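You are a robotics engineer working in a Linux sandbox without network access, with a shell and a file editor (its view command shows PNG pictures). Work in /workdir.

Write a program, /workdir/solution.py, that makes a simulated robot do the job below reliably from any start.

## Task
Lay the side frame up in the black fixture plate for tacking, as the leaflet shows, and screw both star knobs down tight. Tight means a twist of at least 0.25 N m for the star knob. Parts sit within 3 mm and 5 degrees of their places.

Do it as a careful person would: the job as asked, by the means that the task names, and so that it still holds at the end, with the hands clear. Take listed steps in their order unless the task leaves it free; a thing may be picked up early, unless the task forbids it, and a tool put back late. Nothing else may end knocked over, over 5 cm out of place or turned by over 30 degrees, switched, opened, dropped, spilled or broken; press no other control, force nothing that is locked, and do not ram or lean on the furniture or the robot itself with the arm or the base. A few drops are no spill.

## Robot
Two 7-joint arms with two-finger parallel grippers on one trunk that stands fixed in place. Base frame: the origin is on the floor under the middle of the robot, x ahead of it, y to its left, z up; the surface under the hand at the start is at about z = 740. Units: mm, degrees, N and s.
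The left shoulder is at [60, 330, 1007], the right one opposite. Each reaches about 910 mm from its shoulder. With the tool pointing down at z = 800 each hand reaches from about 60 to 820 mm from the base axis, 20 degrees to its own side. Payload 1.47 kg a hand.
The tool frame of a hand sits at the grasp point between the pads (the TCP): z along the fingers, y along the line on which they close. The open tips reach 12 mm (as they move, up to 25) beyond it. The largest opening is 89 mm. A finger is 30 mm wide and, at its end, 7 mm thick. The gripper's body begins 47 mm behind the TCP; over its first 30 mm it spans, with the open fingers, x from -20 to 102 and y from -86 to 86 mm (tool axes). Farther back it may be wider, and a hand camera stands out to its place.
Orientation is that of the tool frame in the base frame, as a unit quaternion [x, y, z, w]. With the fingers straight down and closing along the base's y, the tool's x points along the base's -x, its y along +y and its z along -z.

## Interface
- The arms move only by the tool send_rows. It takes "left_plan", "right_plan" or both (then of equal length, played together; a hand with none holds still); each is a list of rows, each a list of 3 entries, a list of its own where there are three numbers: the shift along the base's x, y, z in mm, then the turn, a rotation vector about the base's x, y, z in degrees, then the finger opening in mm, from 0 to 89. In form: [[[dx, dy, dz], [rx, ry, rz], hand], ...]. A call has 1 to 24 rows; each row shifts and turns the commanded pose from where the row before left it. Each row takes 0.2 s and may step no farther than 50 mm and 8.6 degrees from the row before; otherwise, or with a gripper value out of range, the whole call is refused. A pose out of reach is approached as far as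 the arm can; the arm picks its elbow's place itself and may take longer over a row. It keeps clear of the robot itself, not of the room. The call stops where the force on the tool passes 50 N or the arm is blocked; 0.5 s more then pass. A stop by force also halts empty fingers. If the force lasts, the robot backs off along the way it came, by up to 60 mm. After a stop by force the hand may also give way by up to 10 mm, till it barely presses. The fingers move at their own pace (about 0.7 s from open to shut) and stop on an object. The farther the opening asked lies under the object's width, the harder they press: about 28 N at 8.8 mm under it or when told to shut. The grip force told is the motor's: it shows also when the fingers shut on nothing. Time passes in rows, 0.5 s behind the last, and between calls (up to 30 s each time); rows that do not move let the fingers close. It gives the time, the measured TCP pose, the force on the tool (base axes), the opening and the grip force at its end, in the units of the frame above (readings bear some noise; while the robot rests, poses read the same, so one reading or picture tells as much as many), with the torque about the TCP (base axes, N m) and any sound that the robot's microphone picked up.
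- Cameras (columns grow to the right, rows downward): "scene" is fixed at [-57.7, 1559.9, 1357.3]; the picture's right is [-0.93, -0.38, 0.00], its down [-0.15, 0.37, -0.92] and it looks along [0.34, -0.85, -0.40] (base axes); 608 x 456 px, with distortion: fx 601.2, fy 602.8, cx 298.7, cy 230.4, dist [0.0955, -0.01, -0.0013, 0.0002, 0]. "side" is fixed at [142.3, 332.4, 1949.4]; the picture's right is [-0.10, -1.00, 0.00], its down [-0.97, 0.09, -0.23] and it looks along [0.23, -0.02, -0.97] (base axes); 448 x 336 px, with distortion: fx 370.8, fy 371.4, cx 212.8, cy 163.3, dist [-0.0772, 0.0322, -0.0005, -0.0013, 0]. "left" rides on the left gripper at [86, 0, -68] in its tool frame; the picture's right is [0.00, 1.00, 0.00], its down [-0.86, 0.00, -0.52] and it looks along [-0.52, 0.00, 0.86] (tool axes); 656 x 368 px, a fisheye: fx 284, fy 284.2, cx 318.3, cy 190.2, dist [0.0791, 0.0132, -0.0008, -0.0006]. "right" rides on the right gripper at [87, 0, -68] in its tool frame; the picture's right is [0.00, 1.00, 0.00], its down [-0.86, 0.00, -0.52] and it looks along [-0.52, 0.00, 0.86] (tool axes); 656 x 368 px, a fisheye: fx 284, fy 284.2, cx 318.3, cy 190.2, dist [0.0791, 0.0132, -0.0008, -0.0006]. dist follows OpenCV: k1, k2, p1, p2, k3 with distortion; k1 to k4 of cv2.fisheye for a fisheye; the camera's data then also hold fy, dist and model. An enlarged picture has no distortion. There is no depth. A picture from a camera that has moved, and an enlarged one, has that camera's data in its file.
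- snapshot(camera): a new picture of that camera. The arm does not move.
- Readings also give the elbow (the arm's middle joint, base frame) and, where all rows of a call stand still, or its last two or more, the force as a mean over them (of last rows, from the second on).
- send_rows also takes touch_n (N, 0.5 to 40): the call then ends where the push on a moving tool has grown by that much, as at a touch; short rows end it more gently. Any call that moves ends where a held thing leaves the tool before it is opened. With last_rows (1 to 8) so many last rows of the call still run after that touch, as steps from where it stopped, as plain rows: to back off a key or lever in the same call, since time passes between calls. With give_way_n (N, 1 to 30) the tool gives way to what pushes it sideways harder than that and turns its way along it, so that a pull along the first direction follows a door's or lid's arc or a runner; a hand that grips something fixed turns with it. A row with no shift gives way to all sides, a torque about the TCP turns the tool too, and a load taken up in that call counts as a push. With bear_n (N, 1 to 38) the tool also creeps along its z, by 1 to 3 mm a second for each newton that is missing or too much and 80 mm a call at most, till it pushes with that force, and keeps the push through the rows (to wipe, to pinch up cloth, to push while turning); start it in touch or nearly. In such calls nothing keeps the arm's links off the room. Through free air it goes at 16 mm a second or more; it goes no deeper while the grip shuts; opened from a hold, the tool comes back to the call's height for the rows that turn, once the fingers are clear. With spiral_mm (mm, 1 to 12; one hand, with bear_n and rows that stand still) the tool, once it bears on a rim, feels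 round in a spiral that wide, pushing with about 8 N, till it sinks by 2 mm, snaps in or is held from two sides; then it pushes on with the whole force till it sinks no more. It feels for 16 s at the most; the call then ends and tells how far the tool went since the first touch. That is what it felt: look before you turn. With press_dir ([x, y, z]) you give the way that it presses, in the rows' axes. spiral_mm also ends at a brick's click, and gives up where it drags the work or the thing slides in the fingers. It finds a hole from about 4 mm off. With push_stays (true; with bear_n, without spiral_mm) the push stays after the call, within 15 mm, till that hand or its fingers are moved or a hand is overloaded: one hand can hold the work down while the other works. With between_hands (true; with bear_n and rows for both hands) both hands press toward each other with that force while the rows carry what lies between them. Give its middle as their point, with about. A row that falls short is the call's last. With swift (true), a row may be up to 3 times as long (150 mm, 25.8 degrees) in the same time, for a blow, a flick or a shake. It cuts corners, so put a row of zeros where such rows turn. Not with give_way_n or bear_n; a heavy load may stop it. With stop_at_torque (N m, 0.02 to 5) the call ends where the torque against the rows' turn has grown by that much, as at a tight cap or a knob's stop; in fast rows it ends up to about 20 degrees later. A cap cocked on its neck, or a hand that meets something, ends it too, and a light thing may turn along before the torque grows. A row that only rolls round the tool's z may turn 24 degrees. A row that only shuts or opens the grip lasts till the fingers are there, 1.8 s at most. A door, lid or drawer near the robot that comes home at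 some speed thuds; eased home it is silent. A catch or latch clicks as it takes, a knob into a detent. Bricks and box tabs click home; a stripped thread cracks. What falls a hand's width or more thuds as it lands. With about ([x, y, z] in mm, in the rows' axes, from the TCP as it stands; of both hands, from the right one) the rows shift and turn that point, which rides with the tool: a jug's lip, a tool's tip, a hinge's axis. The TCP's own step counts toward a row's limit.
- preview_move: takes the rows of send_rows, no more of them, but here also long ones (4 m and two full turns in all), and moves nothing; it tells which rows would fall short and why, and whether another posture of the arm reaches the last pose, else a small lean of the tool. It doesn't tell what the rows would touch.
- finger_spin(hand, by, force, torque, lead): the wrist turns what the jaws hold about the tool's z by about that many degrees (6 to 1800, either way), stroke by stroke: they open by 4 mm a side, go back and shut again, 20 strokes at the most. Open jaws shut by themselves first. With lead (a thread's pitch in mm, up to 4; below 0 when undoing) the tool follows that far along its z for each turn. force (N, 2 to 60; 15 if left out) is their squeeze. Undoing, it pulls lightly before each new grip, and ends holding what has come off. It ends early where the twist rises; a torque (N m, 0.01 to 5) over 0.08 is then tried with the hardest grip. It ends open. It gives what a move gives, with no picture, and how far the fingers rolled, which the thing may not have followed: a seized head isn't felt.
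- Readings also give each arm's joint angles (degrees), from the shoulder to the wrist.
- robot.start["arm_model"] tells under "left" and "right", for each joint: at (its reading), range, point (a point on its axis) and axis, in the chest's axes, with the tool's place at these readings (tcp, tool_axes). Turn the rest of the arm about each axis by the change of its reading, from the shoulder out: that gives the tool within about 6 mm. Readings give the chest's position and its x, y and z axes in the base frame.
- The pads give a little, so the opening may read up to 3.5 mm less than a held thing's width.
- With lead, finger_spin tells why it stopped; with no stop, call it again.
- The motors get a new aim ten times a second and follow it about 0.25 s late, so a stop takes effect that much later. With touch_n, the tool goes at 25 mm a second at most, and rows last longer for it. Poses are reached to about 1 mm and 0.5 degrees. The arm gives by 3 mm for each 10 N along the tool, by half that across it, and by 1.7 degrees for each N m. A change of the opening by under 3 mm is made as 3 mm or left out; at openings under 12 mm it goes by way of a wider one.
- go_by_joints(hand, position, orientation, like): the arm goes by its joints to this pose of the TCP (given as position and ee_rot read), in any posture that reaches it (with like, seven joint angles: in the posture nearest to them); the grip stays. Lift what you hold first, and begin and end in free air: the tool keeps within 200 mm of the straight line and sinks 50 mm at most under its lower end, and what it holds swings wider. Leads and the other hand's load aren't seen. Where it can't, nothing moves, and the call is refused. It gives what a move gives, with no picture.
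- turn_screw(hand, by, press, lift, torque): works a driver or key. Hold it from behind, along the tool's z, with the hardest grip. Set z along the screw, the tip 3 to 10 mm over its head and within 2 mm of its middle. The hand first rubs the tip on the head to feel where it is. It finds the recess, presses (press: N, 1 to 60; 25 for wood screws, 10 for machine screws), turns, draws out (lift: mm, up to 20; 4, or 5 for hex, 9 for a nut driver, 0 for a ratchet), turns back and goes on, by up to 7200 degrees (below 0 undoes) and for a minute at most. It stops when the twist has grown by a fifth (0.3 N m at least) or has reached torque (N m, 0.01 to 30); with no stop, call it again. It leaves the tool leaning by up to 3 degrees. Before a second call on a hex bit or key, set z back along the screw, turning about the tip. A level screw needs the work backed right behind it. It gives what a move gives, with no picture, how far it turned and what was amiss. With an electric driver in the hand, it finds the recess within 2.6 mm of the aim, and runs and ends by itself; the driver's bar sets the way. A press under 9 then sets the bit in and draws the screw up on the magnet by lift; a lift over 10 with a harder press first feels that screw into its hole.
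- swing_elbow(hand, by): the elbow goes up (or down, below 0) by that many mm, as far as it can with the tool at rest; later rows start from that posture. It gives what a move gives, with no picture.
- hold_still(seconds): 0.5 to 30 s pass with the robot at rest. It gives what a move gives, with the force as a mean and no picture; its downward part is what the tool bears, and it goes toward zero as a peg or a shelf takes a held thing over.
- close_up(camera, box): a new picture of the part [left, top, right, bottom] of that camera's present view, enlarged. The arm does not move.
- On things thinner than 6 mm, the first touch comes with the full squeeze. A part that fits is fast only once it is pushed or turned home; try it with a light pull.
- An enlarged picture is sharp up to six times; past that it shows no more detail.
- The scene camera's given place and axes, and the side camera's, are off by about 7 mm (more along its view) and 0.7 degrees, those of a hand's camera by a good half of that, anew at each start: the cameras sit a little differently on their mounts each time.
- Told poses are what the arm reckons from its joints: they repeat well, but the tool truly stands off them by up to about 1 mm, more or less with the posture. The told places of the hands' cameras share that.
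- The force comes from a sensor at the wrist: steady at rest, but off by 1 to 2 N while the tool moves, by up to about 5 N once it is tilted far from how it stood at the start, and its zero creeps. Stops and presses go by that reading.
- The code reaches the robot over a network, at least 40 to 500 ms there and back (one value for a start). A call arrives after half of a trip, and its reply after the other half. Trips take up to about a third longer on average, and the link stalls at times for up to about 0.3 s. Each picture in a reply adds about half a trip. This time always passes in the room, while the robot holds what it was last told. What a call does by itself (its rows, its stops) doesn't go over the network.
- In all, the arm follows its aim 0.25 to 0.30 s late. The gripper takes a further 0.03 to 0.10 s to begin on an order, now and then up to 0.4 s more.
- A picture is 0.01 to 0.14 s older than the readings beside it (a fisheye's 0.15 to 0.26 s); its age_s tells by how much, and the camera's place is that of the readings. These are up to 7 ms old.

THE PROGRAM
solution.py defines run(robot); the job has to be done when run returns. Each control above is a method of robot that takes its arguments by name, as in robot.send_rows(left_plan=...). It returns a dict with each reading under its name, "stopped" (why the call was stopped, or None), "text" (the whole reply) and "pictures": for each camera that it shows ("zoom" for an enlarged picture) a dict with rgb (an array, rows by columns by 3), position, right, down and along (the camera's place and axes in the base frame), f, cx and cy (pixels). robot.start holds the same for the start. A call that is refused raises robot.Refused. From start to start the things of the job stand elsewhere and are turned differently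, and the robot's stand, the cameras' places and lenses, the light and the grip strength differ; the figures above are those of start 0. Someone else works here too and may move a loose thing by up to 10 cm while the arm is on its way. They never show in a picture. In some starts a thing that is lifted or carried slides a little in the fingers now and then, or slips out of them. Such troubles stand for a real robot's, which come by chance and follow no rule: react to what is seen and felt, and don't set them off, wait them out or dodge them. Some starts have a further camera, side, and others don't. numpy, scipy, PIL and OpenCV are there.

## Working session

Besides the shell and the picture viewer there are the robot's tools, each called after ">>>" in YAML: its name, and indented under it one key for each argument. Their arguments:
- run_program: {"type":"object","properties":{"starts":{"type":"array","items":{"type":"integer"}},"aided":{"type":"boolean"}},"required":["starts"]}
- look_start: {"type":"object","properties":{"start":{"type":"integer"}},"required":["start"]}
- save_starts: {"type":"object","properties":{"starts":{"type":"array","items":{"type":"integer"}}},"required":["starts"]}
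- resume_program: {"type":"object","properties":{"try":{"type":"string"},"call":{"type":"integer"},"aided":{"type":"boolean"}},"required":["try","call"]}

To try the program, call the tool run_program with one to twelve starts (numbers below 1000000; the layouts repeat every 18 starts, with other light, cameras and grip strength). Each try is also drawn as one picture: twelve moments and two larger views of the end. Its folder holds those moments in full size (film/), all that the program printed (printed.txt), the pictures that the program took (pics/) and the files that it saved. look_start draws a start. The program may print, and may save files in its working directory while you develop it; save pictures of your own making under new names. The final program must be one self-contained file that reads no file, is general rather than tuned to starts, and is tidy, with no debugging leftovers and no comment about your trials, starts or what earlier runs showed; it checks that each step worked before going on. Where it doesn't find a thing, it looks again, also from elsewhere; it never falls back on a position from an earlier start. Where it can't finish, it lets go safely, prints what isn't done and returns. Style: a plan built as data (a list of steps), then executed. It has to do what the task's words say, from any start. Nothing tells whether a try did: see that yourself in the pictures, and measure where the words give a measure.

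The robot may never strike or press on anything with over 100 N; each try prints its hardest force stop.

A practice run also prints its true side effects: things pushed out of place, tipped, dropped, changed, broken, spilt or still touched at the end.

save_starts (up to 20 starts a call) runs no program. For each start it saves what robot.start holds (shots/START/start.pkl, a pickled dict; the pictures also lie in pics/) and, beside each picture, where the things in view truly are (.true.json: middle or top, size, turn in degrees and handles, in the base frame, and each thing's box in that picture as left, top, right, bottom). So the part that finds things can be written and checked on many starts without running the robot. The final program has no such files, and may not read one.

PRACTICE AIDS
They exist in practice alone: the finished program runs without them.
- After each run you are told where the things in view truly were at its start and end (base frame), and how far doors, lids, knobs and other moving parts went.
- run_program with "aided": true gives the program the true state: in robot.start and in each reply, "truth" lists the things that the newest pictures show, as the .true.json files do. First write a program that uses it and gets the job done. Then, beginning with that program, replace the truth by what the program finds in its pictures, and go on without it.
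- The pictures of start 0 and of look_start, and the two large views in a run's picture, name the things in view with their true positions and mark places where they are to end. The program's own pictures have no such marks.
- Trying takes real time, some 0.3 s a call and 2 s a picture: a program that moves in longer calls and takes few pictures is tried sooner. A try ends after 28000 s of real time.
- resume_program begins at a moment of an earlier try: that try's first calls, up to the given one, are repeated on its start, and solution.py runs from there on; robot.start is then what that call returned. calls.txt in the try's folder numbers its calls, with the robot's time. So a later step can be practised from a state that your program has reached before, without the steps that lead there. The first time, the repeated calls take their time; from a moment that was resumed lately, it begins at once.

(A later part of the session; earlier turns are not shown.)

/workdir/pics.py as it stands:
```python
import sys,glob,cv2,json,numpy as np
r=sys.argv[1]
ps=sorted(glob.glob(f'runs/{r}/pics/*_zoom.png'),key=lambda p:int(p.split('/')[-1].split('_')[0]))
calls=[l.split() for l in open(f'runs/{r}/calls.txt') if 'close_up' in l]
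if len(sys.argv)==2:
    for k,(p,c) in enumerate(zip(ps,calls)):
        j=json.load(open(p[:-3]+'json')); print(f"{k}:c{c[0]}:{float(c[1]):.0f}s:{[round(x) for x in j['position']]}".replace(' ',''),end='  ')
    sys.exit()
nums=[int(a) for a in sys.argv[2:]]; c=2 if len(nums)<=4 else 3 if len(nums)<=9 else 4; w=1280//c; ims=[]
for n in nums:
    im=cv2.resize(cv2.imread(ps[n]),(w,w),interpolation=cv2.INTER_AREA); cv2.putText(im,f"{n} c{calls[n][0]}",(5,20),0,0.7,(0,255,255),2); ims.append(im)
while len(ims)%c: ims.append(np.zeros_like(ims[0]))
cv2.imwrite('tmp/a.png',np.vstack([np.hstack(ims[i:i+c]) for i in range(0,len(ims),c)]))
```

View /workdir/tmp/a.png

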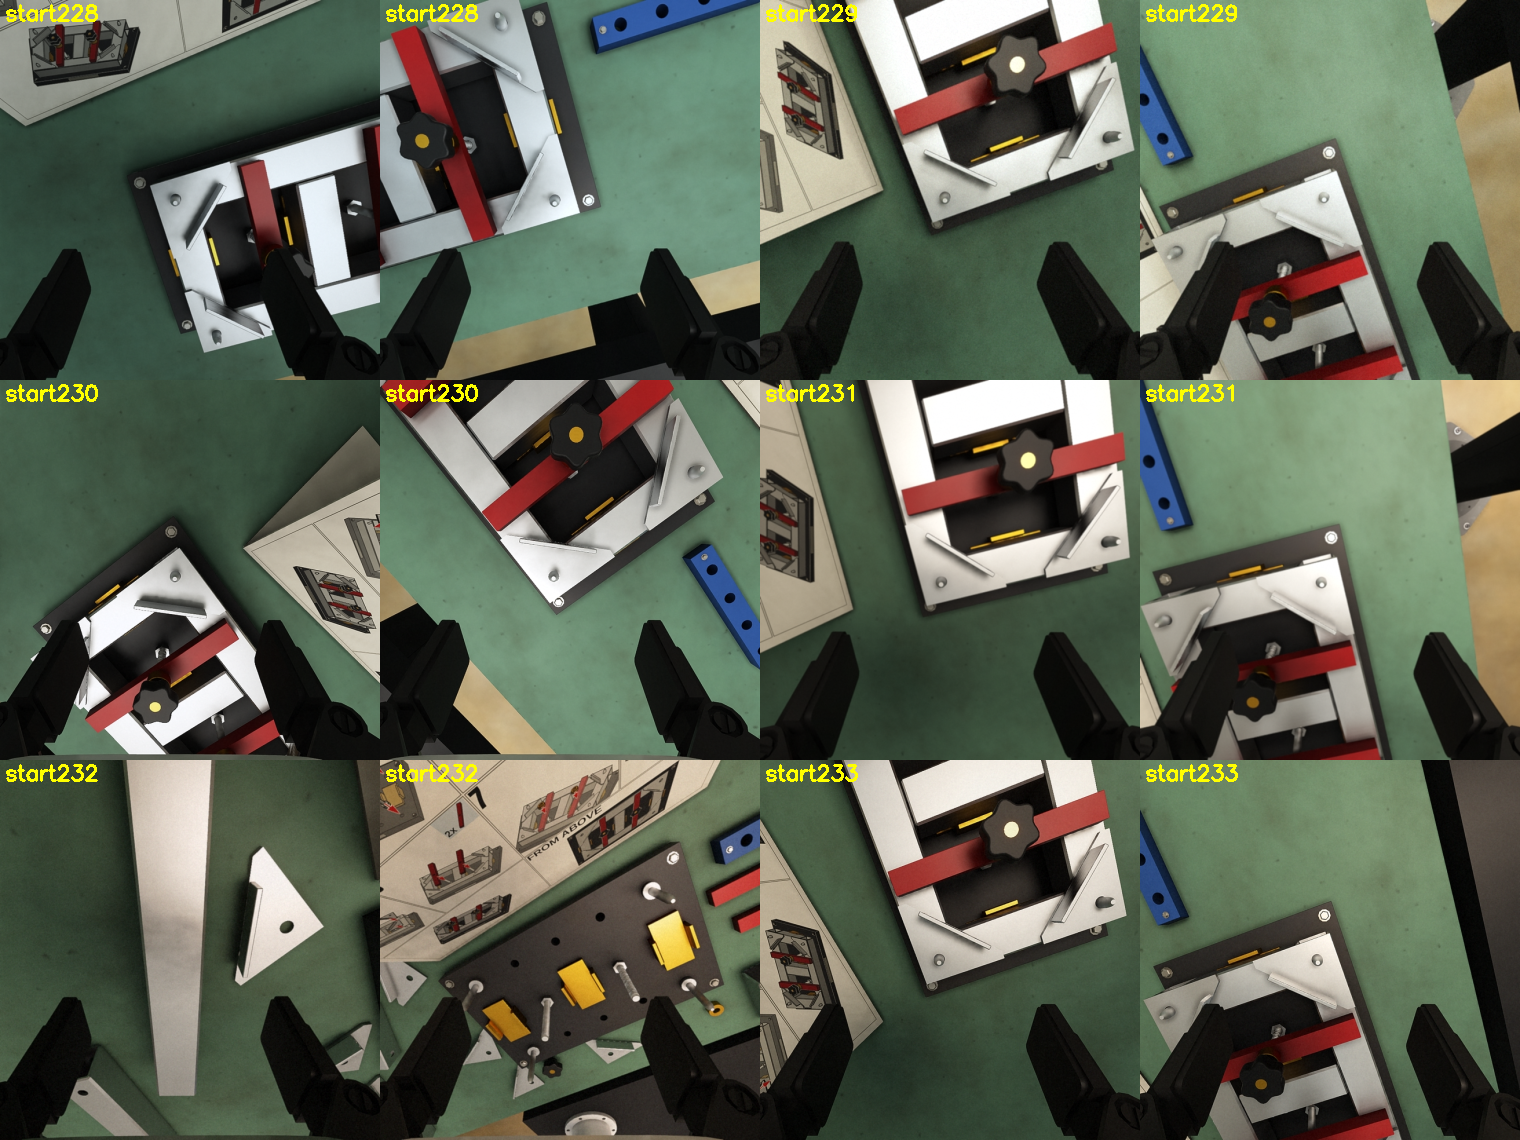

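```bash
cd /workdir; sed -n 1,150p src/i_job.py | sed -n 28,165p; sed -n 151,180p src/i_job.py
```

```text
        self.working = self.right
        self.bench = Bench(self.hands)
        self.plates = {}  # the plate's pose as each hand reckons it

    def use(self, hand):
        """Only one hand at a time is over the middle of the bench."""
        if self.working is not hand:
            self.working.park(self.bench.relief())
            self.working = hand
        return hand

    def look_down(self, hand, point, away, twist=180, tilt=31):
        yaw = hand.chain.polar(np.array(point))[0] + twist
        return self.use(hand).look_at(point, away, self.bench.relief(), yaw, tilt)

    def find_plate(self):
        """Looks for the plate till a view shows all three seats, so that one pose plainly stands out."""
        for x, y in ((500, 230), (550, 50), (500, 430), (400, 150)):
            views = [self.look_down(self.left, [x, y, BENCH], 460, 270)]
            peaks = candidates(views, PLATE, Chart([x - 300, y - 350], [x + 300, y + 350], 3))
            if peaks and peaks[0][0] > 1.2 * max([0.4] + [score for score, _ in peaks[1:]]):
                return fit(views, PLATE.edges, peaks[0][1], [14, 14, 0, 0, 0, 3]), views
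        raise Trouble("the fixture plate was not found")

    def find_leaflet(self, views, behind):
        """It stands behind the plate; its foot tells on which line, and the green beside it where on that line."""
        def green(pose):
            points = apply(pose @ SHEET, list(product(range(10, 80, 10), range(-210, 211, 5), [0])))
            return sum(look_up(view, view.clear * view.mask("green"), points).sum() for view in views)

        chart, sides = Chart(behind[:2] - [55, 550], behind[:2] + [230, 550], 3), list(FROM_AFAR)
        while not (peaks := candidates(views, LEAFLET, chart)):
            if not sides:
                raise Trouble("the leaflet was not found")
            views = views + [self.look_down(self.left, behind, 450, *sides.pop())]
        feet = [fit(views, LEAFLET.edges, pose, [10, 25, 0, 0, 0, 3]) for _, pose in peaks[:4]]
        foot = max(feet, key=lambda pose: support(views, LEAFLET.edges, pose)[0])
        return min((foot @ frame(y=y) for y in range(-200, 201, 4)), key=green)

    def survey(self):
        """Finds the plate, calibrates both hand cameras on it and lists all that stands on the bench."""
        for hand in self.hands:
            hand.straighten(self.bench.relief())
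        pose, first = self.find_plate()
        plate, leaflet, seen = Thing(PLATE, pose), Thing(LEAFLET, frame(170) @ pose), []
        self.bench.fixed += [plate, leaflet]  # till the leaflet is seen, the hands keep out from behind the plate
        for hand, views in ((self.left, first), (self.right, [])):
            views += [self.look_down(hand, apply(plate.pose, [x, y, 25]), 250, twist, tilt)
                      for x, y, twist, tilt in CALIBRATION[hand.side]]
            self.plates[hand], hand.mount = calibrate(views, plate.pose)
            if support(views, PLATE.edges, self.plates[hand])[0] < 0.5:
                raise Trouble(f"the {hand.side} camera's pictures of the plate do not agree")
            plate.pose = self.plates[self.left]
            seen += views + [self.look_down(hand, apply(plate.pose, [x, y * hand.chain.sense, 0]), 450)
                             for x, y in SURVEY]
        self.bench.map_outline(seen, plate.pose)
        leaflet.pose = self.find_leaflet(seen, leaflet.pose[:3, 3])
        self.bench.fixed += self.bench.find(seen, RACK, 1)
        self.take_stock(seen)
        self.search(fallen=False)

    def loose(self, part):
        return [thing for thing in self.bench.loose if thing.shape is part.shape]

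    def missing(self):
        """How many parts of each kind are not accounted for."""
        shapes = [thing.shape for thing in self.bench.fixed + self.bench.loose]
        counts = {part.shape: count - shapes.count(part.shape) for part, count in STOCK.items()}
        return {shape: count for shape, count in counts.items() if count}

    def strays(self):
        return [thing for thing in self.bench.loose if thing.tipped]

    def take_stock(self, views):
        """Lists the missing parts that these views show standing on the bench."""
        for shape, count in self.missing().items():
            self.bench.loose += self.bench.find(views, shape, count)

    def nearest_hand(self, point):
        return min(self.hands, key=lambda hand: abs(hand.chain.polar(point)[1] - 450) - 150 * (hand is self.working))

    def look_round(self, hand, point, away, sides):
        """Views of the point from several sides; the list of the things that stand there is brought up to date."""
        views = []
        for twist, tilt in sides:
            with suppress(Trouble):
                views.append(self.look_down(hand, point, away, twist, tilt))
        if len(views) < 2:
            raise Trouble(f"the {hand.side} hand cannot look round there")
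        self.bench.strike_off(views)
        self.take_stock(views)
        return views

    def identify(self, shape, spot):
        """Looks closely at something strange, and lists it if it is a thing of this shape."""
        views = self.look_round(self.nearest_hand(spot), spot, 230 + shape.radius, FROM_NEAR)
        thing = shape in self.missing() and self.bench.find_fallen(views, shape, spot)
        if thing:
            self.bench.loose.append(thing)

    def search(self, fallen=True):
        """Looks for the missing parts where they were last, and then all over the bench.

        It breaks off at a part that has fallen, since that may lie on the others.
        """
        bench, visited, strays = self.bench, [], self.strays()
        stops = [(self.nearest_hand(lead), np.r_[lead[:2], BENCH]) for lead in bench.leads[::-1]]
        stops += [(hand, apply(self.plates[self.left], [x, y * hand.chain.sense, 0]))
                  for hand in sorted(self.hands, key=lambda hand: hand is not self.working)
                  for x, y in SECOND_SURVEY + SURVEY]
        for hand, point in stops:
            if not self.missing() or self.strays() != strays or self.working.time > PATIENCE:
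                break
            with suppress(Trouble):
                views = self.look_round(hand, point, 370, FROM_AFAR)
                for shape in 2 * list(self.missing()) if fallen else ():
                    if shape in self.missing() and self.strays() == strays:
                        spot = bench.strange_spot(views, shape, point, [at for seen, at in visited if seen is shape])
                        if spot is not None:
                            visited.append((shape, spot))
                            self.identify(shape, spot)
        if not self.missing() or self.strays() == strays:
            bench.leads.clear()

    def refit(self, view, thing, shift, weight=1.0):
        """Corrects the thing's pose by this view; it has this weight where it agrees with the last one."""
        pose = confirm(view, thing, shift)
        if pose is None:
            self.bench.forget(thing)
            raise Lost(f"the {thing.shape.name} is no longer where it was", thing.pose)
        thing.pose = between(thing.pose, pose, weight) if apart(thing.pose, pose) < 3.5 else pose

    def inspect(self, move):
        """Looks at a thing and its neighbours from above before reaching for it."""
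        thing, shape = move.thing, move.thing.shape
        view = self.use(move.hand).look_at(apply(thing.pose, [0, 0, shape.level]), 200 + 0.55 * shape.radius,
                                           self.bench.relief(), heading(thing.pose @ move.reach))
        self.refit(view, thing, 5)
        if self.bench.strike_off([view]):
            raise Trouble(f"something near the {shape.name} has been moved")

    def sight(self, hand, shape, seat):
        """The pose of the part that lies on or about this seat, or None."""
        for (turn, tilt), spread in zip(((0, 20), (90, 5), (-90, 5)), (4, 8, 12)):
            view = hand.look_at(apply(seat, [0, 0, shape.level]), 190 + 0.55 * shape.radius, self.bench.relief(),
                                heading(hand.pose) + turn, tilt)
            pose = fit([view], shape.edges, seat, leeway(shape, spread))
            if support([view], shape.edges, pose)[0] > 0.42:
                return pose
        return None


class Planner(Scout):
```

```bash
cd /workdir; cat t51.py; cat dev.py; cat t35.py; cat src/z_debug.py; ls runs/*/views.pkl | wc -l
```

```text
# hole support on upright rails in recorded views
exec(open('/workdir/dev.py').read())
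import os
HOLE=rim(disc(5.1),40)
def load(path):
    out=[]
    with open(path,'rb') as f:
        while True:
            try: out.append(pickle.load(f))
            except Exception: return out
def holes(v,pose):
    r=[]
    for x in (140,-140):
        p=fit([v],HOLE,pose@frame(x),[6,4,0,0,0,0]); b,s=support([v],HOLE,p); r.append(round(float(b*s),2) if s>0.5 else None)
    return r
for run in sys.argv[1:]:
    if not os.path.exists(f'runs/{run}/bench.pkl'): continue
    V=load(f'runs/{run}/views.pkl'); b=pickle.load(open(f'runs/{run}/bench.pkl','rb'))
    out=[]
    for who,name,n,pose,r,spread,about in load(f'runs/{run}/fits.pkl'):
        if name=='RAIL' and who=='refit':
            v=mk(V[n],V[n][3]); out.append((n,holes(v,r)))
    sv=[]
    for nme,p in b['loose']:
        if nme=='rail': sv.append(sorted([h for k in range(9) for h in holes(mk(V[k],b['mounts'][0]),p) if h is not None],reverse=True)[:4])
    print(run,out,'survey',sv,flush=True)
import pickle,glob,sys,time
for f in sorted(glob.glob('/workdir/src/[a-y]_*.py')): exec(compile(open(f).read(),f,'exec'))
from mont import mont
from tr import truth
np.set_printoptions(precision=2,suppress=True,linewidth=160)
def dec(p):
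    p=dict(p)
    if p['rgb'].ndim<3: p['rgb']=cv2.imdecode(p['rgb'],1)
    return p
def draw(v,items,scale=1,crop=None):
    im=cv2.resize(v.rgb.astype(np.uint8)[:,:,::-1],None,fx=scale,fy=scale,interpolation=cv2.INTER_CUBIC)
    for sh,pose in items:
        e=moved(pose,sh.edges if hasattr(sh,'edges') else sh); px,_,shown=v.trace(e); q,_,found=v.match(e,3)
        ok=found&(np.linalg.norm(q-px,axis=1)<1.2)
        for u,s,o in zip(px,shown,ok):
            if s: cv2.circle(im,tuple(int(round(x)) for x in ((u+.5)*scale-.5)*8),7,(255,0,255) if o else (0,255,255),-1,cv2.LINE_AA,3)
    if crop:
        c=v.project(apply(items[0][1],[0,0,getattr(items[0][0],'level',0)]))*scale
        im=cv2.getRectSubPix(im,(crop,crop),tuple(map(float,c)))
    return im
def xyy(p): return np.array([p[0,3],p[1,3],p[2,3],heading(p)])
def load(run,keep=True):
    V=[]
    with open(f'runs/{run}/views.pkl','rb') as f:
        while True:
            try: p,tool,op,mount=pickle.load(f)
            except EOFError: break
            V.append((p,tool,op,mount))
    return V
def mk(x,mount=None): return View(dec(x[0]),x[1],x[2],x[3] if mount is None else mount)
# survey regression over recorded views
exec(open('/workdir/dev.py').read())
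import resource,re,os
SH={v.name:v for v in list(globals().values()) if isinstance(v,Shape)}
def first(run,n):
    V=[]
    with open(f'runs/{run}/views.pkl','rb') as f:
        while len(V)<n:
            try: V.append(pickle.load(f))
            except EOFError: break
    return V
class R: pass
for run in sys.argv[1:]:
    t0=time.process_time()
    txt=open(f'runs/{run}/trace.txt').read(); head=txt[:txt.index('FIND')]; n=len(re.findall(r'\] VIEW',head))
    V=first(run,n); nl=n-7
    mounts=[V[nl-1][3],V[n-1][3]]
    vs=[mk(x,mounts[0 if k<nl else 1]) for k,x in enumerate(V)]
    st=pickle.load(open('runs/020_start36/bench.pkl','rb'))['start']
    r=R(); r.start=st; j=Scout(r)
    x,y=500,230
    peaks=candidates(vs[:nl-3],PLATE,Chart([x-300,y-350],[x+300,y+350],3))
    pose=fit(vs[:nl-3],PLATE.edges,peaks[0][1],[6,6,0,0,0,2])
    plate,leaflet=Thing(PLATE,pose),Thing(LEAFLET,frame(170)@pose); j.bench.fixed+=[plate,leaflet]
    j.bench.map_outline(vs,pose); leaflet.pose=j.find_leaflet(vs,leaflet.pose[:3,3])
    j.bench.fixed+=j.bench.find(vs,RACK,1); j.take_stock(vs)
    o=j.bench.outline
    print(run,n,'plate',xyy(pose)[[0,1,3]],'outline',o.min(0),o.max(0),'leaflet',xyy(leaflet.pose)[[0,1,3]],'rack',sum(t.shape is RACK for t in j.bench.fixed),'missing',{s.name:c for s,c in j.missing().items()},'mem',resource.getrusage(0).ru_maxrss//1024,'t',round(time.process_time()-t0),flush=True)
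    if os.path.exists(f'runs/{run}/bench.pkl'):
        b=pickle.load(open(f'runs/{run}/bench.pkl','rb'))
        for t in j.bench.loose:
            d=min([apart(t.pose,p) for nme,p in b['loose'] if nme==t.shape.name],default=999)
            if d>2: print('   differs',t.shape.name,xyy(t.pose),round(d,1))


# ---- development hooks (not part of the final program)
import pickle as _pk, traceback as _tb, os as _os
np.set_printoptions(precision=2, suppress=True, linewidth=200)
_log = open("trace.txt", "w", buffering=1)
_views = open("views.pkl", "wb")
_state = {"t": 0, "n": 0, "calls": 0}
def dbg(*a): print(f"[{_state['t']:.0f}|{_state['calls']}]", *a, file=_log)
def _p(p): return np.round(np.r_[p[:3, 3], heading(p), lean(p)], 1)
_note = Hand.note
def _n(h, r):
    _state["t"] = r.get("t", 0); _state["calls"] += 1; _state["text"] = r.get("text", "")
    try: return _note(h, r)
    finally: dbg("    .", h.side[0], _p(h.pose), "J", np.round(h.joints).astype(int), "F", r[h.side + "_wrist_force"], "M", r[h.side + "_moment"], "gap", h.gap, (r.get("stopped") or "")[:90], *([f"SOUND {r[k]}" for k in r if "sound" in k and r[k]]))
Hand.note = _n
_drive = Hand.drive
def _d(h, poses):
    try: _drive(h, poses)
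    except Trouble as e:
        dbg("DRIVE", e, "goal", _p(poses[-1]), "n", len(poses), h.chain.solve(poses[-1])); raise
Hand.drive = _d
_send = Hand.send
def _s(h, poses, **o):
    r = _send(h, poses, **o)
    if not r and "bear_n" not in o and distance(h.pose, poses[-1]) >= 5: dbg("SHORT", _p(poses[-1]), len(poses), repr(_state["text"][-200:]))
    return r
Hand.send = _s
_vi = View.__init__
def _v(v, picture, tool, opening, mount):
    _vi(v, picture, tool, opening, mount); _state["calls"] += 1
    p = dict(picture); p["rgb"] = None; p["call"] = _state["calls"] - 2
    p["rgb"] = cv2.imencode(".png", picture["rgb"])[1]
    v.number = _state["n"]; _state["n"] += 1
    _pk.dump((p, tool, opening, mount), _views); _views.flush(); dbg("VIEW", v.number)
View.__init__ = _v
def _wrap(cls, name, before=None, after=None):
    f = getattr(cls, name)
    def g(*a, **k):
        x = before(*a, **k) if before else None
        r = f(*a, **k)
        if after: after(x, r, *a, **k)
        return r
    setattr(cls, name, staticmethod(g) if isinstance(cls.__dict__[name], staticmethod) else g)
def _six(m): return np.r_[m[:3, 3], turn_of(m)]
_fits = open("fits.pkl", "wb")
_fit = fit
def fit(views, edges, pose, spread, about=None):
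    r = _fit(views, edges, pose, spread)
    who = _tb.extract_stack(limit=3)[-2].name
    if who == "confirm": who = _tb.extract_stack(limit=4)[-3].name
    if who in ("refit", "measure_slide", "sight"):
        a = pose if about is None else about
        name = [k for k, v in globals().items() if isinstance(v, Shape) and v.edges is edges][0]
        dbg("FIT", who, name, "view", views[0].number, "d", _six(inverse(a) @ r @ inverse(pose) @ a), "sup", np.array(support(views, edges, r)))
        _pk.dump((who, name, views[0].number, pose, r, spread, about), _fits); _fits.flush()
    return r
_wrap(Job, "carry_out", lambda j, s: dbg("STEP", s))
_ti = Trouble.__init__
def _t(e, m, *a): Exception.__init__(e, m); dbg("TROUBLE", m)
Trouble.__init__ = _t
def _m(j, r): dbg("MOVE", r.thing.shape.name, r.hand.side, "direct" if r.step else "ASIDE", round(r.cost, 1), "pick", _p(r.thing.pose @ r.reach), r.opening, "put", _p(r.seat @ r.grip), r.release)
_wrap(Job, "pick", _m)
_wrap(Job, "drag", lambda j, r: dbg("DRAG", r.thing.shape.name, r.hand.side, _p(r.thing.pose), "to", _p(r.seat), "tool", _p(r.thing.pose @ r.reach)))
_wrap(Hand, "lower", None, lambda x, r, h, seat: dbg("LOWER", h.part.shape.name, r, "off", _six(inverse(seat) @ h.pose @ h.held)))
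_wrap(Hand, "screw_down", lambda *a: _state["calls"], lambda x, r, h, f, t: dbg("SCREW", _state["calls"] - x, h.pose[2, 3] - f))
def _state_dump(j):
    dbg("SURVEY", [_p(p) for p in j.plates.values()], [h.mount for h in j.hands], {s.name: n for s, n in j.missing().items()})
    _pk.dump(dict(fixed=[(t.shape.name, t.pose) for t in j.bench.fixed], loose=[(t.shape.name, t.pose) for t in j.bench.loose], outline=j.bench.outline,
                  plates=list(j.plates.values()), mounts=[h.mount for h in j.hands], start={k: v for k, v in j.left.robot.start.items() if k != "pictures"}), open("bench.pkl", "wb"))
_wrap(Scout, "survey", None, lambda x, r, j: _state_dump(j))
_scores = []
_examine = examine
def examine(*a):
    r = _examine(*a); _scores.append(round(float(r[0]), 2)); return r
_wrap(Bench, "find", lambda *a: _scores.clear(), lambda x, r, b, v, s, *a: dbg("FIND", s.name, [tuple(np.round(_p(t.pose)[[0, 1, 3]]).tolist()) for t in r], sorted(_scores)[::-1][:6]))
_wrap(Bench, "strike_off", lambda b, v: list(b.loose), lambda x, r, b, v: [dbg("STRUCK", t.shape.name, _p(t.pose)) for t in x if t not in b.loose])
def _truth(r):
    tr = r.get("truth")
    if isinstance(tr, dict): tr = tr.get("things", tr)
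    return tr
_look = Hand.look
class _Spy:
    def __init__(s, r): s.__dict__["r"] = r
    def __getattr__(s, n):
        f = getattr(s.r, n)
        if n != "close_up": return f
        def g(**k):
            r = f(**k); _state["truth"] = _truth(r); return r
        return g
_fallen = open("fallen.pkl", "wb")
_any = fit_any_pose
def _ff(b, views, shape, spot): _state["things"] = [(t.shape.name, t.pose) for t in b.fixed + b.loose]; _state["outline"] = b.outline
_wrap(Bench, "find_fallen", _ff)
def fit_any_pose(views, masks, shape, relief, centre):
    pose, s = _any(views, masks, shape, relief, centre)
    mid = apply(pose, shape.middle); tr = _state.get("truth") or []
    t = min(tr, key=lambda t: np.linalg.norm(np.array(t["centre"]) - mid), default={})
    dbg("ANY", shape.name, [v.number for v in views], "spot", centre, "sure", round(s, 2), "mid", mid, "z", pose[:3, 2], "truth", t.get("name"), t.get("centre"), t.get("tilt"))
    _pk.dump((shape.name, [v.number for v in views], centre, _state["things"], _state["outline"], pose, s, tr), _fallen); _fallen.flush()
    return pose, s
DROP = 0
DROP2 = 0
_lower = Hand.lower
def _lw(h, seat):
    key = ("seat", _state.get("step"))
    if key not in _dropped:
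        _dropped.add(key)
        if _rng.random() < DROP2:
            name = h.part.shape.name; h.send([raised(h.pose, _rng.uniform(0, 12)) @ frame(*_rng.normal(size=2) * 0.7)]); h.release(h.part.width + 8)
            dbg("INJECTED at seat", name, _p(h.pose))
            raise Lost(f"the {name} was dropped over its seat for a test", h.pose)
    return _lower(h, seat)
Hand.lower = _lw
TUBE_OFF = 0
KNOB_OFF = 0
PIN_OFF = 0
def _off(j, h, seat):
    key = ("off", _state.get("step"))
    if h.part is KNOBS and KNOB_OFF and key not in _dropped:
        _dropped.add(key); h.held = h.held @ frame(yaw=_rng.uniform(0, 360)) @ frame(KNOB_OFF); h.held[:3, :3] = DOWN[:3, :3]; dbg("OFFSET knob", h.held[:3, 3])
    if h.part is PINS and PIN_OFF and key not in _dropped:
        _dropped.add(key); d = np.array([_rng.choice([-1, 1]) * _rng.uniform(1.5, 4), _rng.normal() * 0.8, 0]) * (_rng.random() < 0.7); s = _rng.uniform(13, 22) * (_rng.random() < 0.5)
        h.held = h.held @ frame(d[0], d[1], s); dbg("OFFSET pin", d, s)
    if h.part is TUBES and TUBE_OFF:
        d = TUBE_OFF * _rng.choice([-1, 1]); h.held = h.held @ frame(-d); dbg("OFFSET", d * seat[0, 0])
_wrap(Job, "put", _off)
_wrap(Hand, "is_fast", lambda h: h.pose[2, 3], lambda x, r, h: dbg("FAST", r, round(h.pose[2, 3] - x, 1)))
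_wrap(Hand, "bearing_side", None, lambda x, r, h: dbg("BEARS", r))
_wrap(Bench, "strange_spot", None, lambda x, r, b, v, s, c, but: dbg("SPOT", s.name, [w.number for w in v], r))
_rng = np.random.default_rng()
_dropped = set()
_drive2 = Hand.drive
def _dd(h, poses):
    key = _state.get("step")
    if h.part and len(poses) > 6 and key not in _dropped and _tb.extract_stack(limit=2)[0].name == "travel":
        _dropped.add(key)
        if _rng.random() < DROP:
            legs = zip([h.pose] + poses, poses); poses = [p for a, b in legs for p in h.line(a, b)]
            n = int(_rng.integers(1, len(poses))); name = h.part.shape.name
            if n > 8: _drive2(h, poses[:n - 8]); poses = poses[n - 8:]; n = 8
            seq = poses[:n + 2]; w = h.part.width
            rows = [[(b[:3, 3] - a[:3, 3]).tolist(), turn_of(b @ inverse(a)).tolist(), float(h.opening if k < n - 2 else w + 8)] for k, (a, b) in enumerate(zip([h.pose] + seq, seq))]
            h.part = None; h.opening = w + 8
            h.note(h.robot.send_rows(**{h.side + "_plan": rows}))
            dbg("INJECTED", name, _p(h.pose))
            raise Lost(f"the {name} was dropped for a test", h.pose)
    _drive2(h, poses)
Hand.drive = _dd
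_wrap(Job, "carry_out", lambda j, s: _state.update(step=s))
_run = run
def run(robot):
    try: _run(_Spy(robot))
    except Exception:
        dbg(_tb.format_exc()); print("CRASH", _tb.format_exc()[-400:])
_wrap(Hand, "weigh", None, lambda x, r, h, tare: dbg("WEIGH", round((h.moment - tare) @ h.pose[:3, 1], 2)))
_wrap(Hand, "is_tight", None, lambda x, r, h, tare: dbg("TIGHT", r, round(h.moment[2] - tare[2], 2)))
_wrap(Hand, "is_caught", None, lambda x, r, h: dbg("CAUGHT", r))
93
```

```bash
cd /workdir; cat src/a_geom.py; python3 pics.py 038_start232 2>&1 | tail -3; python3 - <<'E'
import cv2
a=cv2.imread('/workdir/runs/038_start232/pics/164_zoom.png'); b=cv2.imread('/workdir/runs/038_start232/pics/165_left.png')
print(a.shape,b.shape)
h=600
a=cv2.resize(a,None,fx=h/a.shape[0],fy=h/a.shape[0]); b=cv2.resize(b,None,fx=h/b.shape[0],fy=h/b.shape[0])
cv2.imwrite('/workdir/tmp/b.png',cv2.hconcat([a,b]))
E
```

```text
"""Lays the side frame up in the fixture plate and screws both star knobs down.

The hand cameras are calibrated on the plate and survey the bench. Then the steps
of PLAN are carried out: each part is looked at closely, gripped, felt home and
checked by eye, and each knob is turned till its twist reads tight. A part that
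cannot be taken to its place directly is first set down elsewhere; one that has
been moved or has fallen is searched for. Units: mm, degrees, N.
"""
from contextlib import suppress
from dataclasses import dataclass, replace
from functools import cached_property, lru_cache
from itertools import islice, product, takewhile

import cv2
import numpy as np
from scipy import ndimage
from scipy.optimize import least_squares
from scipy.spatial import ConvexHull
from scipy.spatial.transform import Rotation

BENCH = 740.0
THREAD_PITCH = 1.5
TIGHT = 0.38  # N m; the task asks for 0.25


class Trouble(Exception):
    """A step did not work; it may be tried again."""


class Lost(Trouble):
    """A part is not where it was thought to be, but probably near that pose."""

    def __init__(self, message, where):
        super().__init__(message)
        self.where = where[:3, 3]


# ---------------------------------------------------------------- geometry

def frame(x=0.0, y=0.0, z=0.0, yaw=0.0, pitch=0.0, roll=0.0):
    """A 4 x 4 pose: turned about x, then y, then z, then shifted."""
    pose = np.eye(4)
    if yaw or pitch or roll:
        pose[:3, :3] = Rotation.from_euler("ZYX", [yaw, pitch, roll], degrees=True).as_matrix()
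    pose[:3, 3] = x, y, z
    return pose


def nudge(six):
    """The pose given by a shift and a rotation vector, or a pose for each of many."""
    pose = np.tile(np.eye(4), (*six.shape[:-1], 1, 1))
    pose[..., :3, :3] = Rotation.from_rotvec(six[..., 3:], degrees=True).as_matrix()
    pose[..., :3, 3] = six[..., :3]
    return pose


def unit(vectors):
    return vectors / np.maximum(np.linalg.norm(vectors, axis=-1, keepdims=True), 1e-9)


def turn_of(matrix):
    return Rotation.from_matrix(matrix[:3, :3]).as_rotvec(degrees=True)


def apply(pose, points):
    return np.asarray(points, float) @ pose[:3, :3].T + pose[:3, 3]


def apply_each(poses, points):
    return points @ np.swapaxes(poses[:, :3, :3], 1, 2) + poses[:, None, :3, 3]


def raised(pose, height):
    return frame(z=height) @ pose


def between(start, goal, share):
    step = inverse(start) @ goal
    return start @ nudge(share * np.r_[step[:3, 3], turn_of(step)])


def heading(pose):
    """The turn about the vertical, read from the pose's y axis."""
    return np.degrees(np.arctan2(-pose[0, 1], pose[1, 1]))


def lean(pose):
    """The angle between the pose's z axis and the vertical, up or down."""
    return np.degrees(np.arccos(min(1.0, abs(pose[2, 2]))))


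def wrap(angle, period=360.0):
    return (angle + period / 2) % period - period / 2


def apart(a, b):
    """The level distance between two poses."""
    return np.linalg.norm(a[:2, 3] - b[:2, 3])


def within(outline, point):
    """How far the point lies inside the outline."""
    return cv2.pointPolygonTest(outline.astype(np.float32), (float(point[0]), float(point[1])), True)


def distance(a, b):
    """How far two poses differ, with a degree counted as two millimetres."""
    return np.linalg.norm(np.r_[a[:3, 3] - b[:3, 3], 2 * turn_of(inverse(a) @ b)])


inverse = np.linalg.inv
UP = np.array([0, 0, 1.0])
DOWN = frame(pitch=180)


def pointing_down(x, y, z, yaw, tilt=0.0):
    """A tool pose; a positive tilt lifts the camera and turns its view downward."""
    return frame(x, y, z, yaw) @ DOWN @ frame(pitch=tilt)
0:c8:20s:[436,305,917]  (656, 656, 3) (368, 656, 3)
```

View /workdir/tmp/b.png

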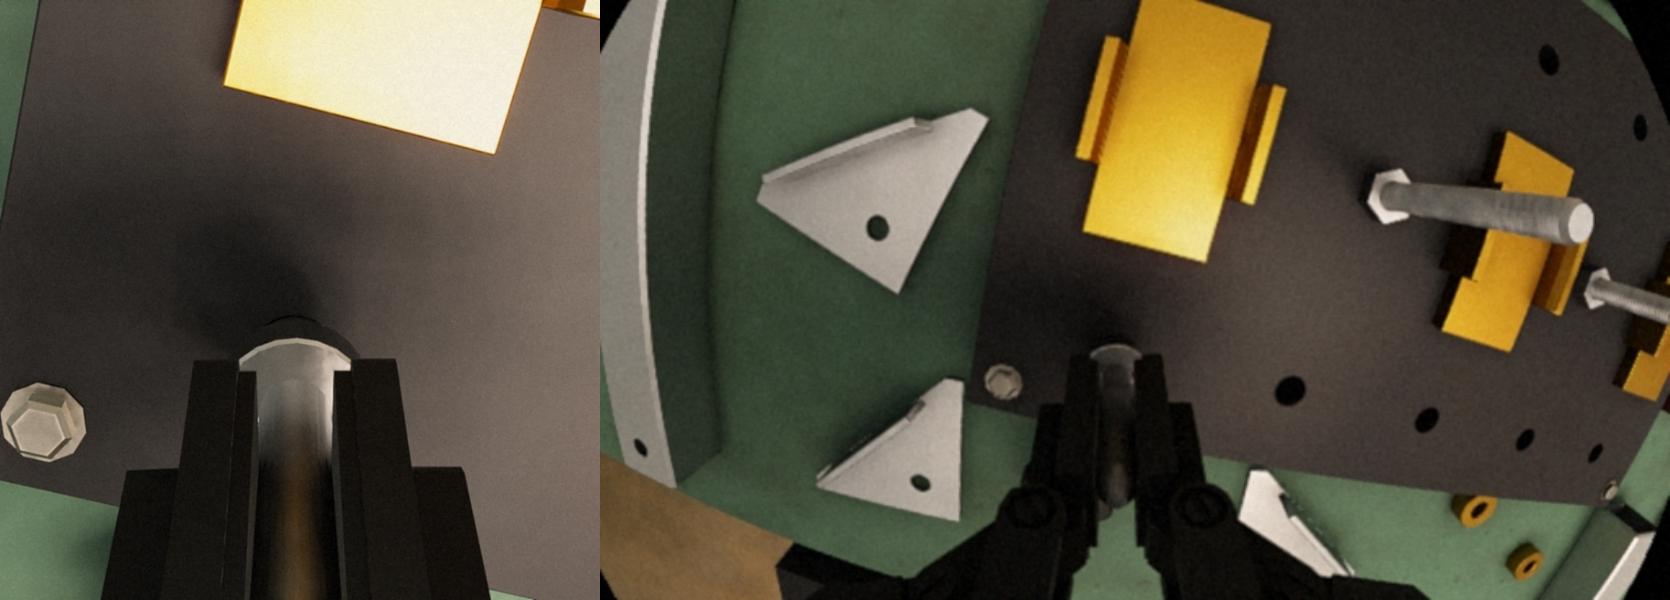

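```bash
cd /workdir; nproc; free -g | head -2; cat runs/038_start232/printed.txt | head -20; sed -n 120,175p runs/036_start232/calls.txt | cut -c1-220; ls runs/*/views.pkl | sed 's/runs\///; s/\/views.pkl//' | tr '\n' ' '
```

```text
2
               total        used        free      shared  buff/cache   available
Mem:               3           0           3           0           0           3
left [371.4, 289.1, 830.4] [0.983, 0.128, 0.127, -0.018] 9.6 [-0.4, 1.0, 0.1] stopped in row 8 (left hand): the force on the tool changed by as much as was asked; the commanded pose now lies on the row's line, as far along as the tool got
{'name': 'locating pin', 'centre': [535.0, 10.0, 789.0], 'size': [22.0, 22.0, 84.0], 'yaw': -169.0, 'tilt': 0, 'foot_top_z': [747.0, 831.0]}
{'name': 'locating pin', 'centre': [375.0, 289.0, 805.0], 'size': [22.0, 22.0, 84.0], 'yaw': 148.0, 'tilt': 0, 'foot_top_z': [763.0, 847.0]}
{'name': 'locating pin', 'centre': [605.0, -159.0, 782.0], 'size': [22.0, 22.0, 84.0], 'yaw': 149.0, 'tilt': 0, 'foot_top_z': [740.0, 824.0]}
{'name': 'locating pin', 'centre': [535.0, 290.0, 789.0], 'size': [22.0, 22.0, 84.0], 'yaw': -5.0, 'tilt': 0, 'foot_top_z': [747.0, 831.0]}
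120 304.4 s go_by_joints
121 305.5 s send_rows
122 305.8 s close_up
123 308.6 s send_rows
124 308.9 s close_up
125 310.4 s send_rows
126 311.8 s send_rows
127 316.1 s send_rows
128 317.4 s send_rows
129 319.1 s send_rows
130 325.1 s send_rows
131 327.1 s send_rows
132 329.6 s send_rows
133 332.0 s send_rows
134 333.3 s send_rows
135 336.4 s send_rows
136 339.6 s send_rows
137 341.1 s send_rows
138 342.2 s send_rows
139 344.6 s send_rows
140 345.9 s send_rows
141 349.2 s send_rows
142 352.3 s send_rows
143 353.7 s send_rows
144 355.0 s send_rows
145 356.1 s send_rows
146 357.1 s send_rows
147 359.5 s send_rows
148 360.8 s send_rows
149 364.0 s send_rows
150 367.3 s send_rows
151 368.8 s send_rows
152 370.0 s send_rows
153 373.0 s send_rows
154 374.2 s send_rows
155 377.5 s send_rows
156 380.8 s send_rows
157 382.2 s send_rows
158 383.5 s send_rows
159 384.6 s send_rows
160 387.4 s send_rows
161 388.6 s send_rows
162 391.9 s send_rows
163 395.1 s send_rows
164 396.6 s send_rows
165 397.7 s send_rows
166 398.8 s send_rows
167 399.8 s send_rows
168 400.9 s send_rows
169 403.4 s send_rows
170 404.6 s send_rows
171 407.7 s send_rows
172 410.8 s send_rows
173 412.2 s send_rows
174 413.5 s send_rows
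175 416.2 s send_rows
010_start22 011_start22 011_start27 011_start28 011_start29 011_start30 011_start31 012_start18 013_start0 013_start1 013_start2 013_start3 016_start1 016_start2 016_start4 016_start5 016_start6 016_start7 017_start1 017_start2 017_start3 017_start4 017_start5 017_start7 018_start10 018_start11 018_start2 018_start3 018_start8 018_start9 019_start12 019_start13 019_start14 019_start15 019_start16 019_start17 020_start36 020_start38 020_start42 020_start49 020_start50 020_start52 021_start49 021_start50 022_start42 022_start43 022_start51 022_start55 022_start57 022_start62 023_start40 023_start41 023_start45 023_start46 023_start47 024_start41 024_start45 025_start39 025_start40 025_start44 025_start45 025_start48 025_start53 028_start100 028_start101 028_start102 028_start103 028_start104 028_start105 028_start106 028_start107 028_start108 028_start109 028_start110 028_start111 029_start111 029_start112 029_start113 029_start114 029_start115 029_start116 030_start117 030_start118 030_start119 030_start120 030_start121 030_start122 031_start123 031_start124 031_start125 031_start126 031_start127 031_start128 
```

```bash
cd /workdir; cat > tmp/diag2.py <<'E'
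import numpy as np
def run(robot):
    st={'p':np.array(robot.start['left_position'])}
    p0=st['p'].copy()
    def go(t,step,**kw):
        d=np.array(t)-st['p']; n=int(np.linalg.norm(d)/step)+1
        rows=[[(d/n).tolist(),[0,0,0],0]]*n
        if not kw: rows=rows+[[[0,0,0],[0,0,0],0]]
        r=robot.send_rows(left_plan=rows[:24],**kw); st['p']=np.array(r['left_position']); return r
    for f in (6,12,18):
        out=[]
        for dx,dy in ((0,1),(0,0),(0,-0.6),(0,-1.2),(0,2),(0,2.6),(0,3.2),(1,1),(1.6,1),(2.2,1),(-1,1),(-1.6,1),(-2.2,1)):
            go([*st['p'][:2],p0[2]+12],8)
            g=p0+[dx,dy,12]
            go(g,4,touch_n=6)
            for _ in range(3):
                if np.linalg.norm((st['p']-g)[:2])<0.3: break
                go(st['p']+0.5*np.r_[(g-st['p'])[:2],0],4)
            a=st['p']-p0
            r=go([*st['p'][:2],p0[2]-14],2,touch_n=f)
            out.append(f"({a[0]:.1f},{a[1]:.1f})->{st['p'][2]-p0[2]:.1f}")
        print(f,' '.join(out))
    go([*st['p'][:2],p0[2]+12],8)
    robot.snapshot(camera='left')
E
cp tmp/diag2.py solution.py
```

```text
(no output)
```

>>> resume_program:
  try: "036_start232"
  call: 133

```text
start 232: the program ran to its end; ended at 697 s after 219 calls; force stops 0; side effects: fx pin1 is still touched; picture: runs/039_start232/film.png
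truly, at the start (base frame, mm): locating pin middle [254.0, 36.0, 782.0], turned 160.0 degrees; corner gusset middle [293.0, 385.0, 751.0], turned -175.0 degrees; locating pin middle [580.0, -207.0, 782.0], turned 85.0 degrees; corner gusset middle [419.0, 407.0, 751.0], turned 162.0 degrees; locating pin middle [605.0, -159.0, 782.0], turned 149.0 degrees; corner gusset middle [606.0, 417.0, 751.0], turned -164.0 degrees; locating pin middle [380.0, -52.0, 782.0], turned -46.0 degrees; corner gusset middle [290.0, 165.0, 751.0], turned 100.0 degrees; short cross tube middle [271.0, -104.0, 760.0], turned 6.0 degrees; short cross tube middle [278.0, -353.0, 760.0], turned 163.0 degrees; short cross tube middle [523.0, -373.0, 760.0], turned 167.0 degrees; drilled rail middle [405.0, 510.0, 760.0], turned 0.0 degrees; clamp bar middle [418.0, -180.0, 747.0], turned -90.0 degrees; thrust collar middle [280.0, -22.0, 746.0], turned 58.0 degrees; drilled rail middle [403.0, 659.0, 760.0], turned 170.0 degrees; clamp bar middle [475.0, -157.0, 747.0], turned -90.0 degrees
truly, at the end (base frame, mm): locating pin middle [535.0, 10.0, 789.0], turned -169.0 degrees; corner gusset middle [293.0, 385.0, 751.0], turned -175.0 degrees; locating pin middle [373.0, 291.0, 815.0], turned 149.0 degrees; corner gusset middle [419.0, 407.0, 751.0], turned 162.0 degrees; locating pin middle [605.0, -159.0, 782.0], turned 149.0 degrees; corner gusset middle [606.0, 417.0, 751.0], turned -164.0 degrees; locating pin middle [535.0, 290.0, 789.0], turned -5.0 degrees; corner gusset middle [290.0, 165.0, 751.0], turned 100.0 degrees; short cross tube middle [271.0, -104.0, 760.0], turned 6.0 degrees; short cross tube middle [278.0, -353.0, 760.0], turned 163.0 degrees; short cross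 tube middle [523.0, -373.0, 760.0], turned 167.0 degrees; drilled rail middle [405.0, 510.0, 760.0], turned 0.0 degrees; clamp bar middle [418.0, -180.0, 747.0], turned -90.0 degrees; thrust collar middle [280.0, -22.0, 746.0], turned 58.0 degrees; drilled rail middle [403.0, 659.0, 760.0], turned 170.0 degrees; clamp bar middle [475.0, -157.0, 747.0], turned -90.0 degrees
6 (0.2,0.8)->-14.2 (-0.3,-0.3)->-14.0 (0.2,-0.8)->-0.5 (0.3,-0.9)->-0.2 (-0.2,2.0)->-13.4 (-0.6,2.1)->-0.1 (-0.1,4.0)->2.5 (0.6,1.1)->-14.4 (1.3,0.7)->-14.2 (1.9,0.7)->-14.5 (-0.6,1.2)->2.3 (-2.4,1.5)->2.1 (-1.6,1.7)->2.3
12 (-0.1,1.7)->-13.6 (-0.5,0.1)->-14.2 (-0.2,0.0)->-14.3 (-0.4,-1.5)->3.4 (-0.1,2.2)->-14.0 (-0.1,2.9)->3.5 (0.4,3.1)->3.5 (0.7,1.5)->-14.2 (1.8,1.6)->-13.9 (2.1,1.5)->-13.8 (-0.4,0.5)->-13.9 (-1.7,1.0)->-14.1 (-2.5,0.5)->-13.6
18 (-0.4,0.4)->3.1 (0.2,0.5)->-14.3 (0.3,-0.2)->-13.4 (0.3,-1.1)->-14.5 (-0.1,2.3)->-13.6 (-0.1,2.8)->2.1 (-0.6,3.2)->-12.9 (0.9,1.0)->-14.6 (2.0,0.9)->-13.8 (2.6,0.5)->-14.4 (-1.4,1.4)->-13.8 (-1.0,0.7)->-13.0 (-1.8,0.7)->-13.8
```

```bash
cd /workdir; cp tmp/solution_final2.py solution.py; md5sum solution.py
```

```text
572e85a5739b50f1c80ca3f84bafabf8  solution.py
```

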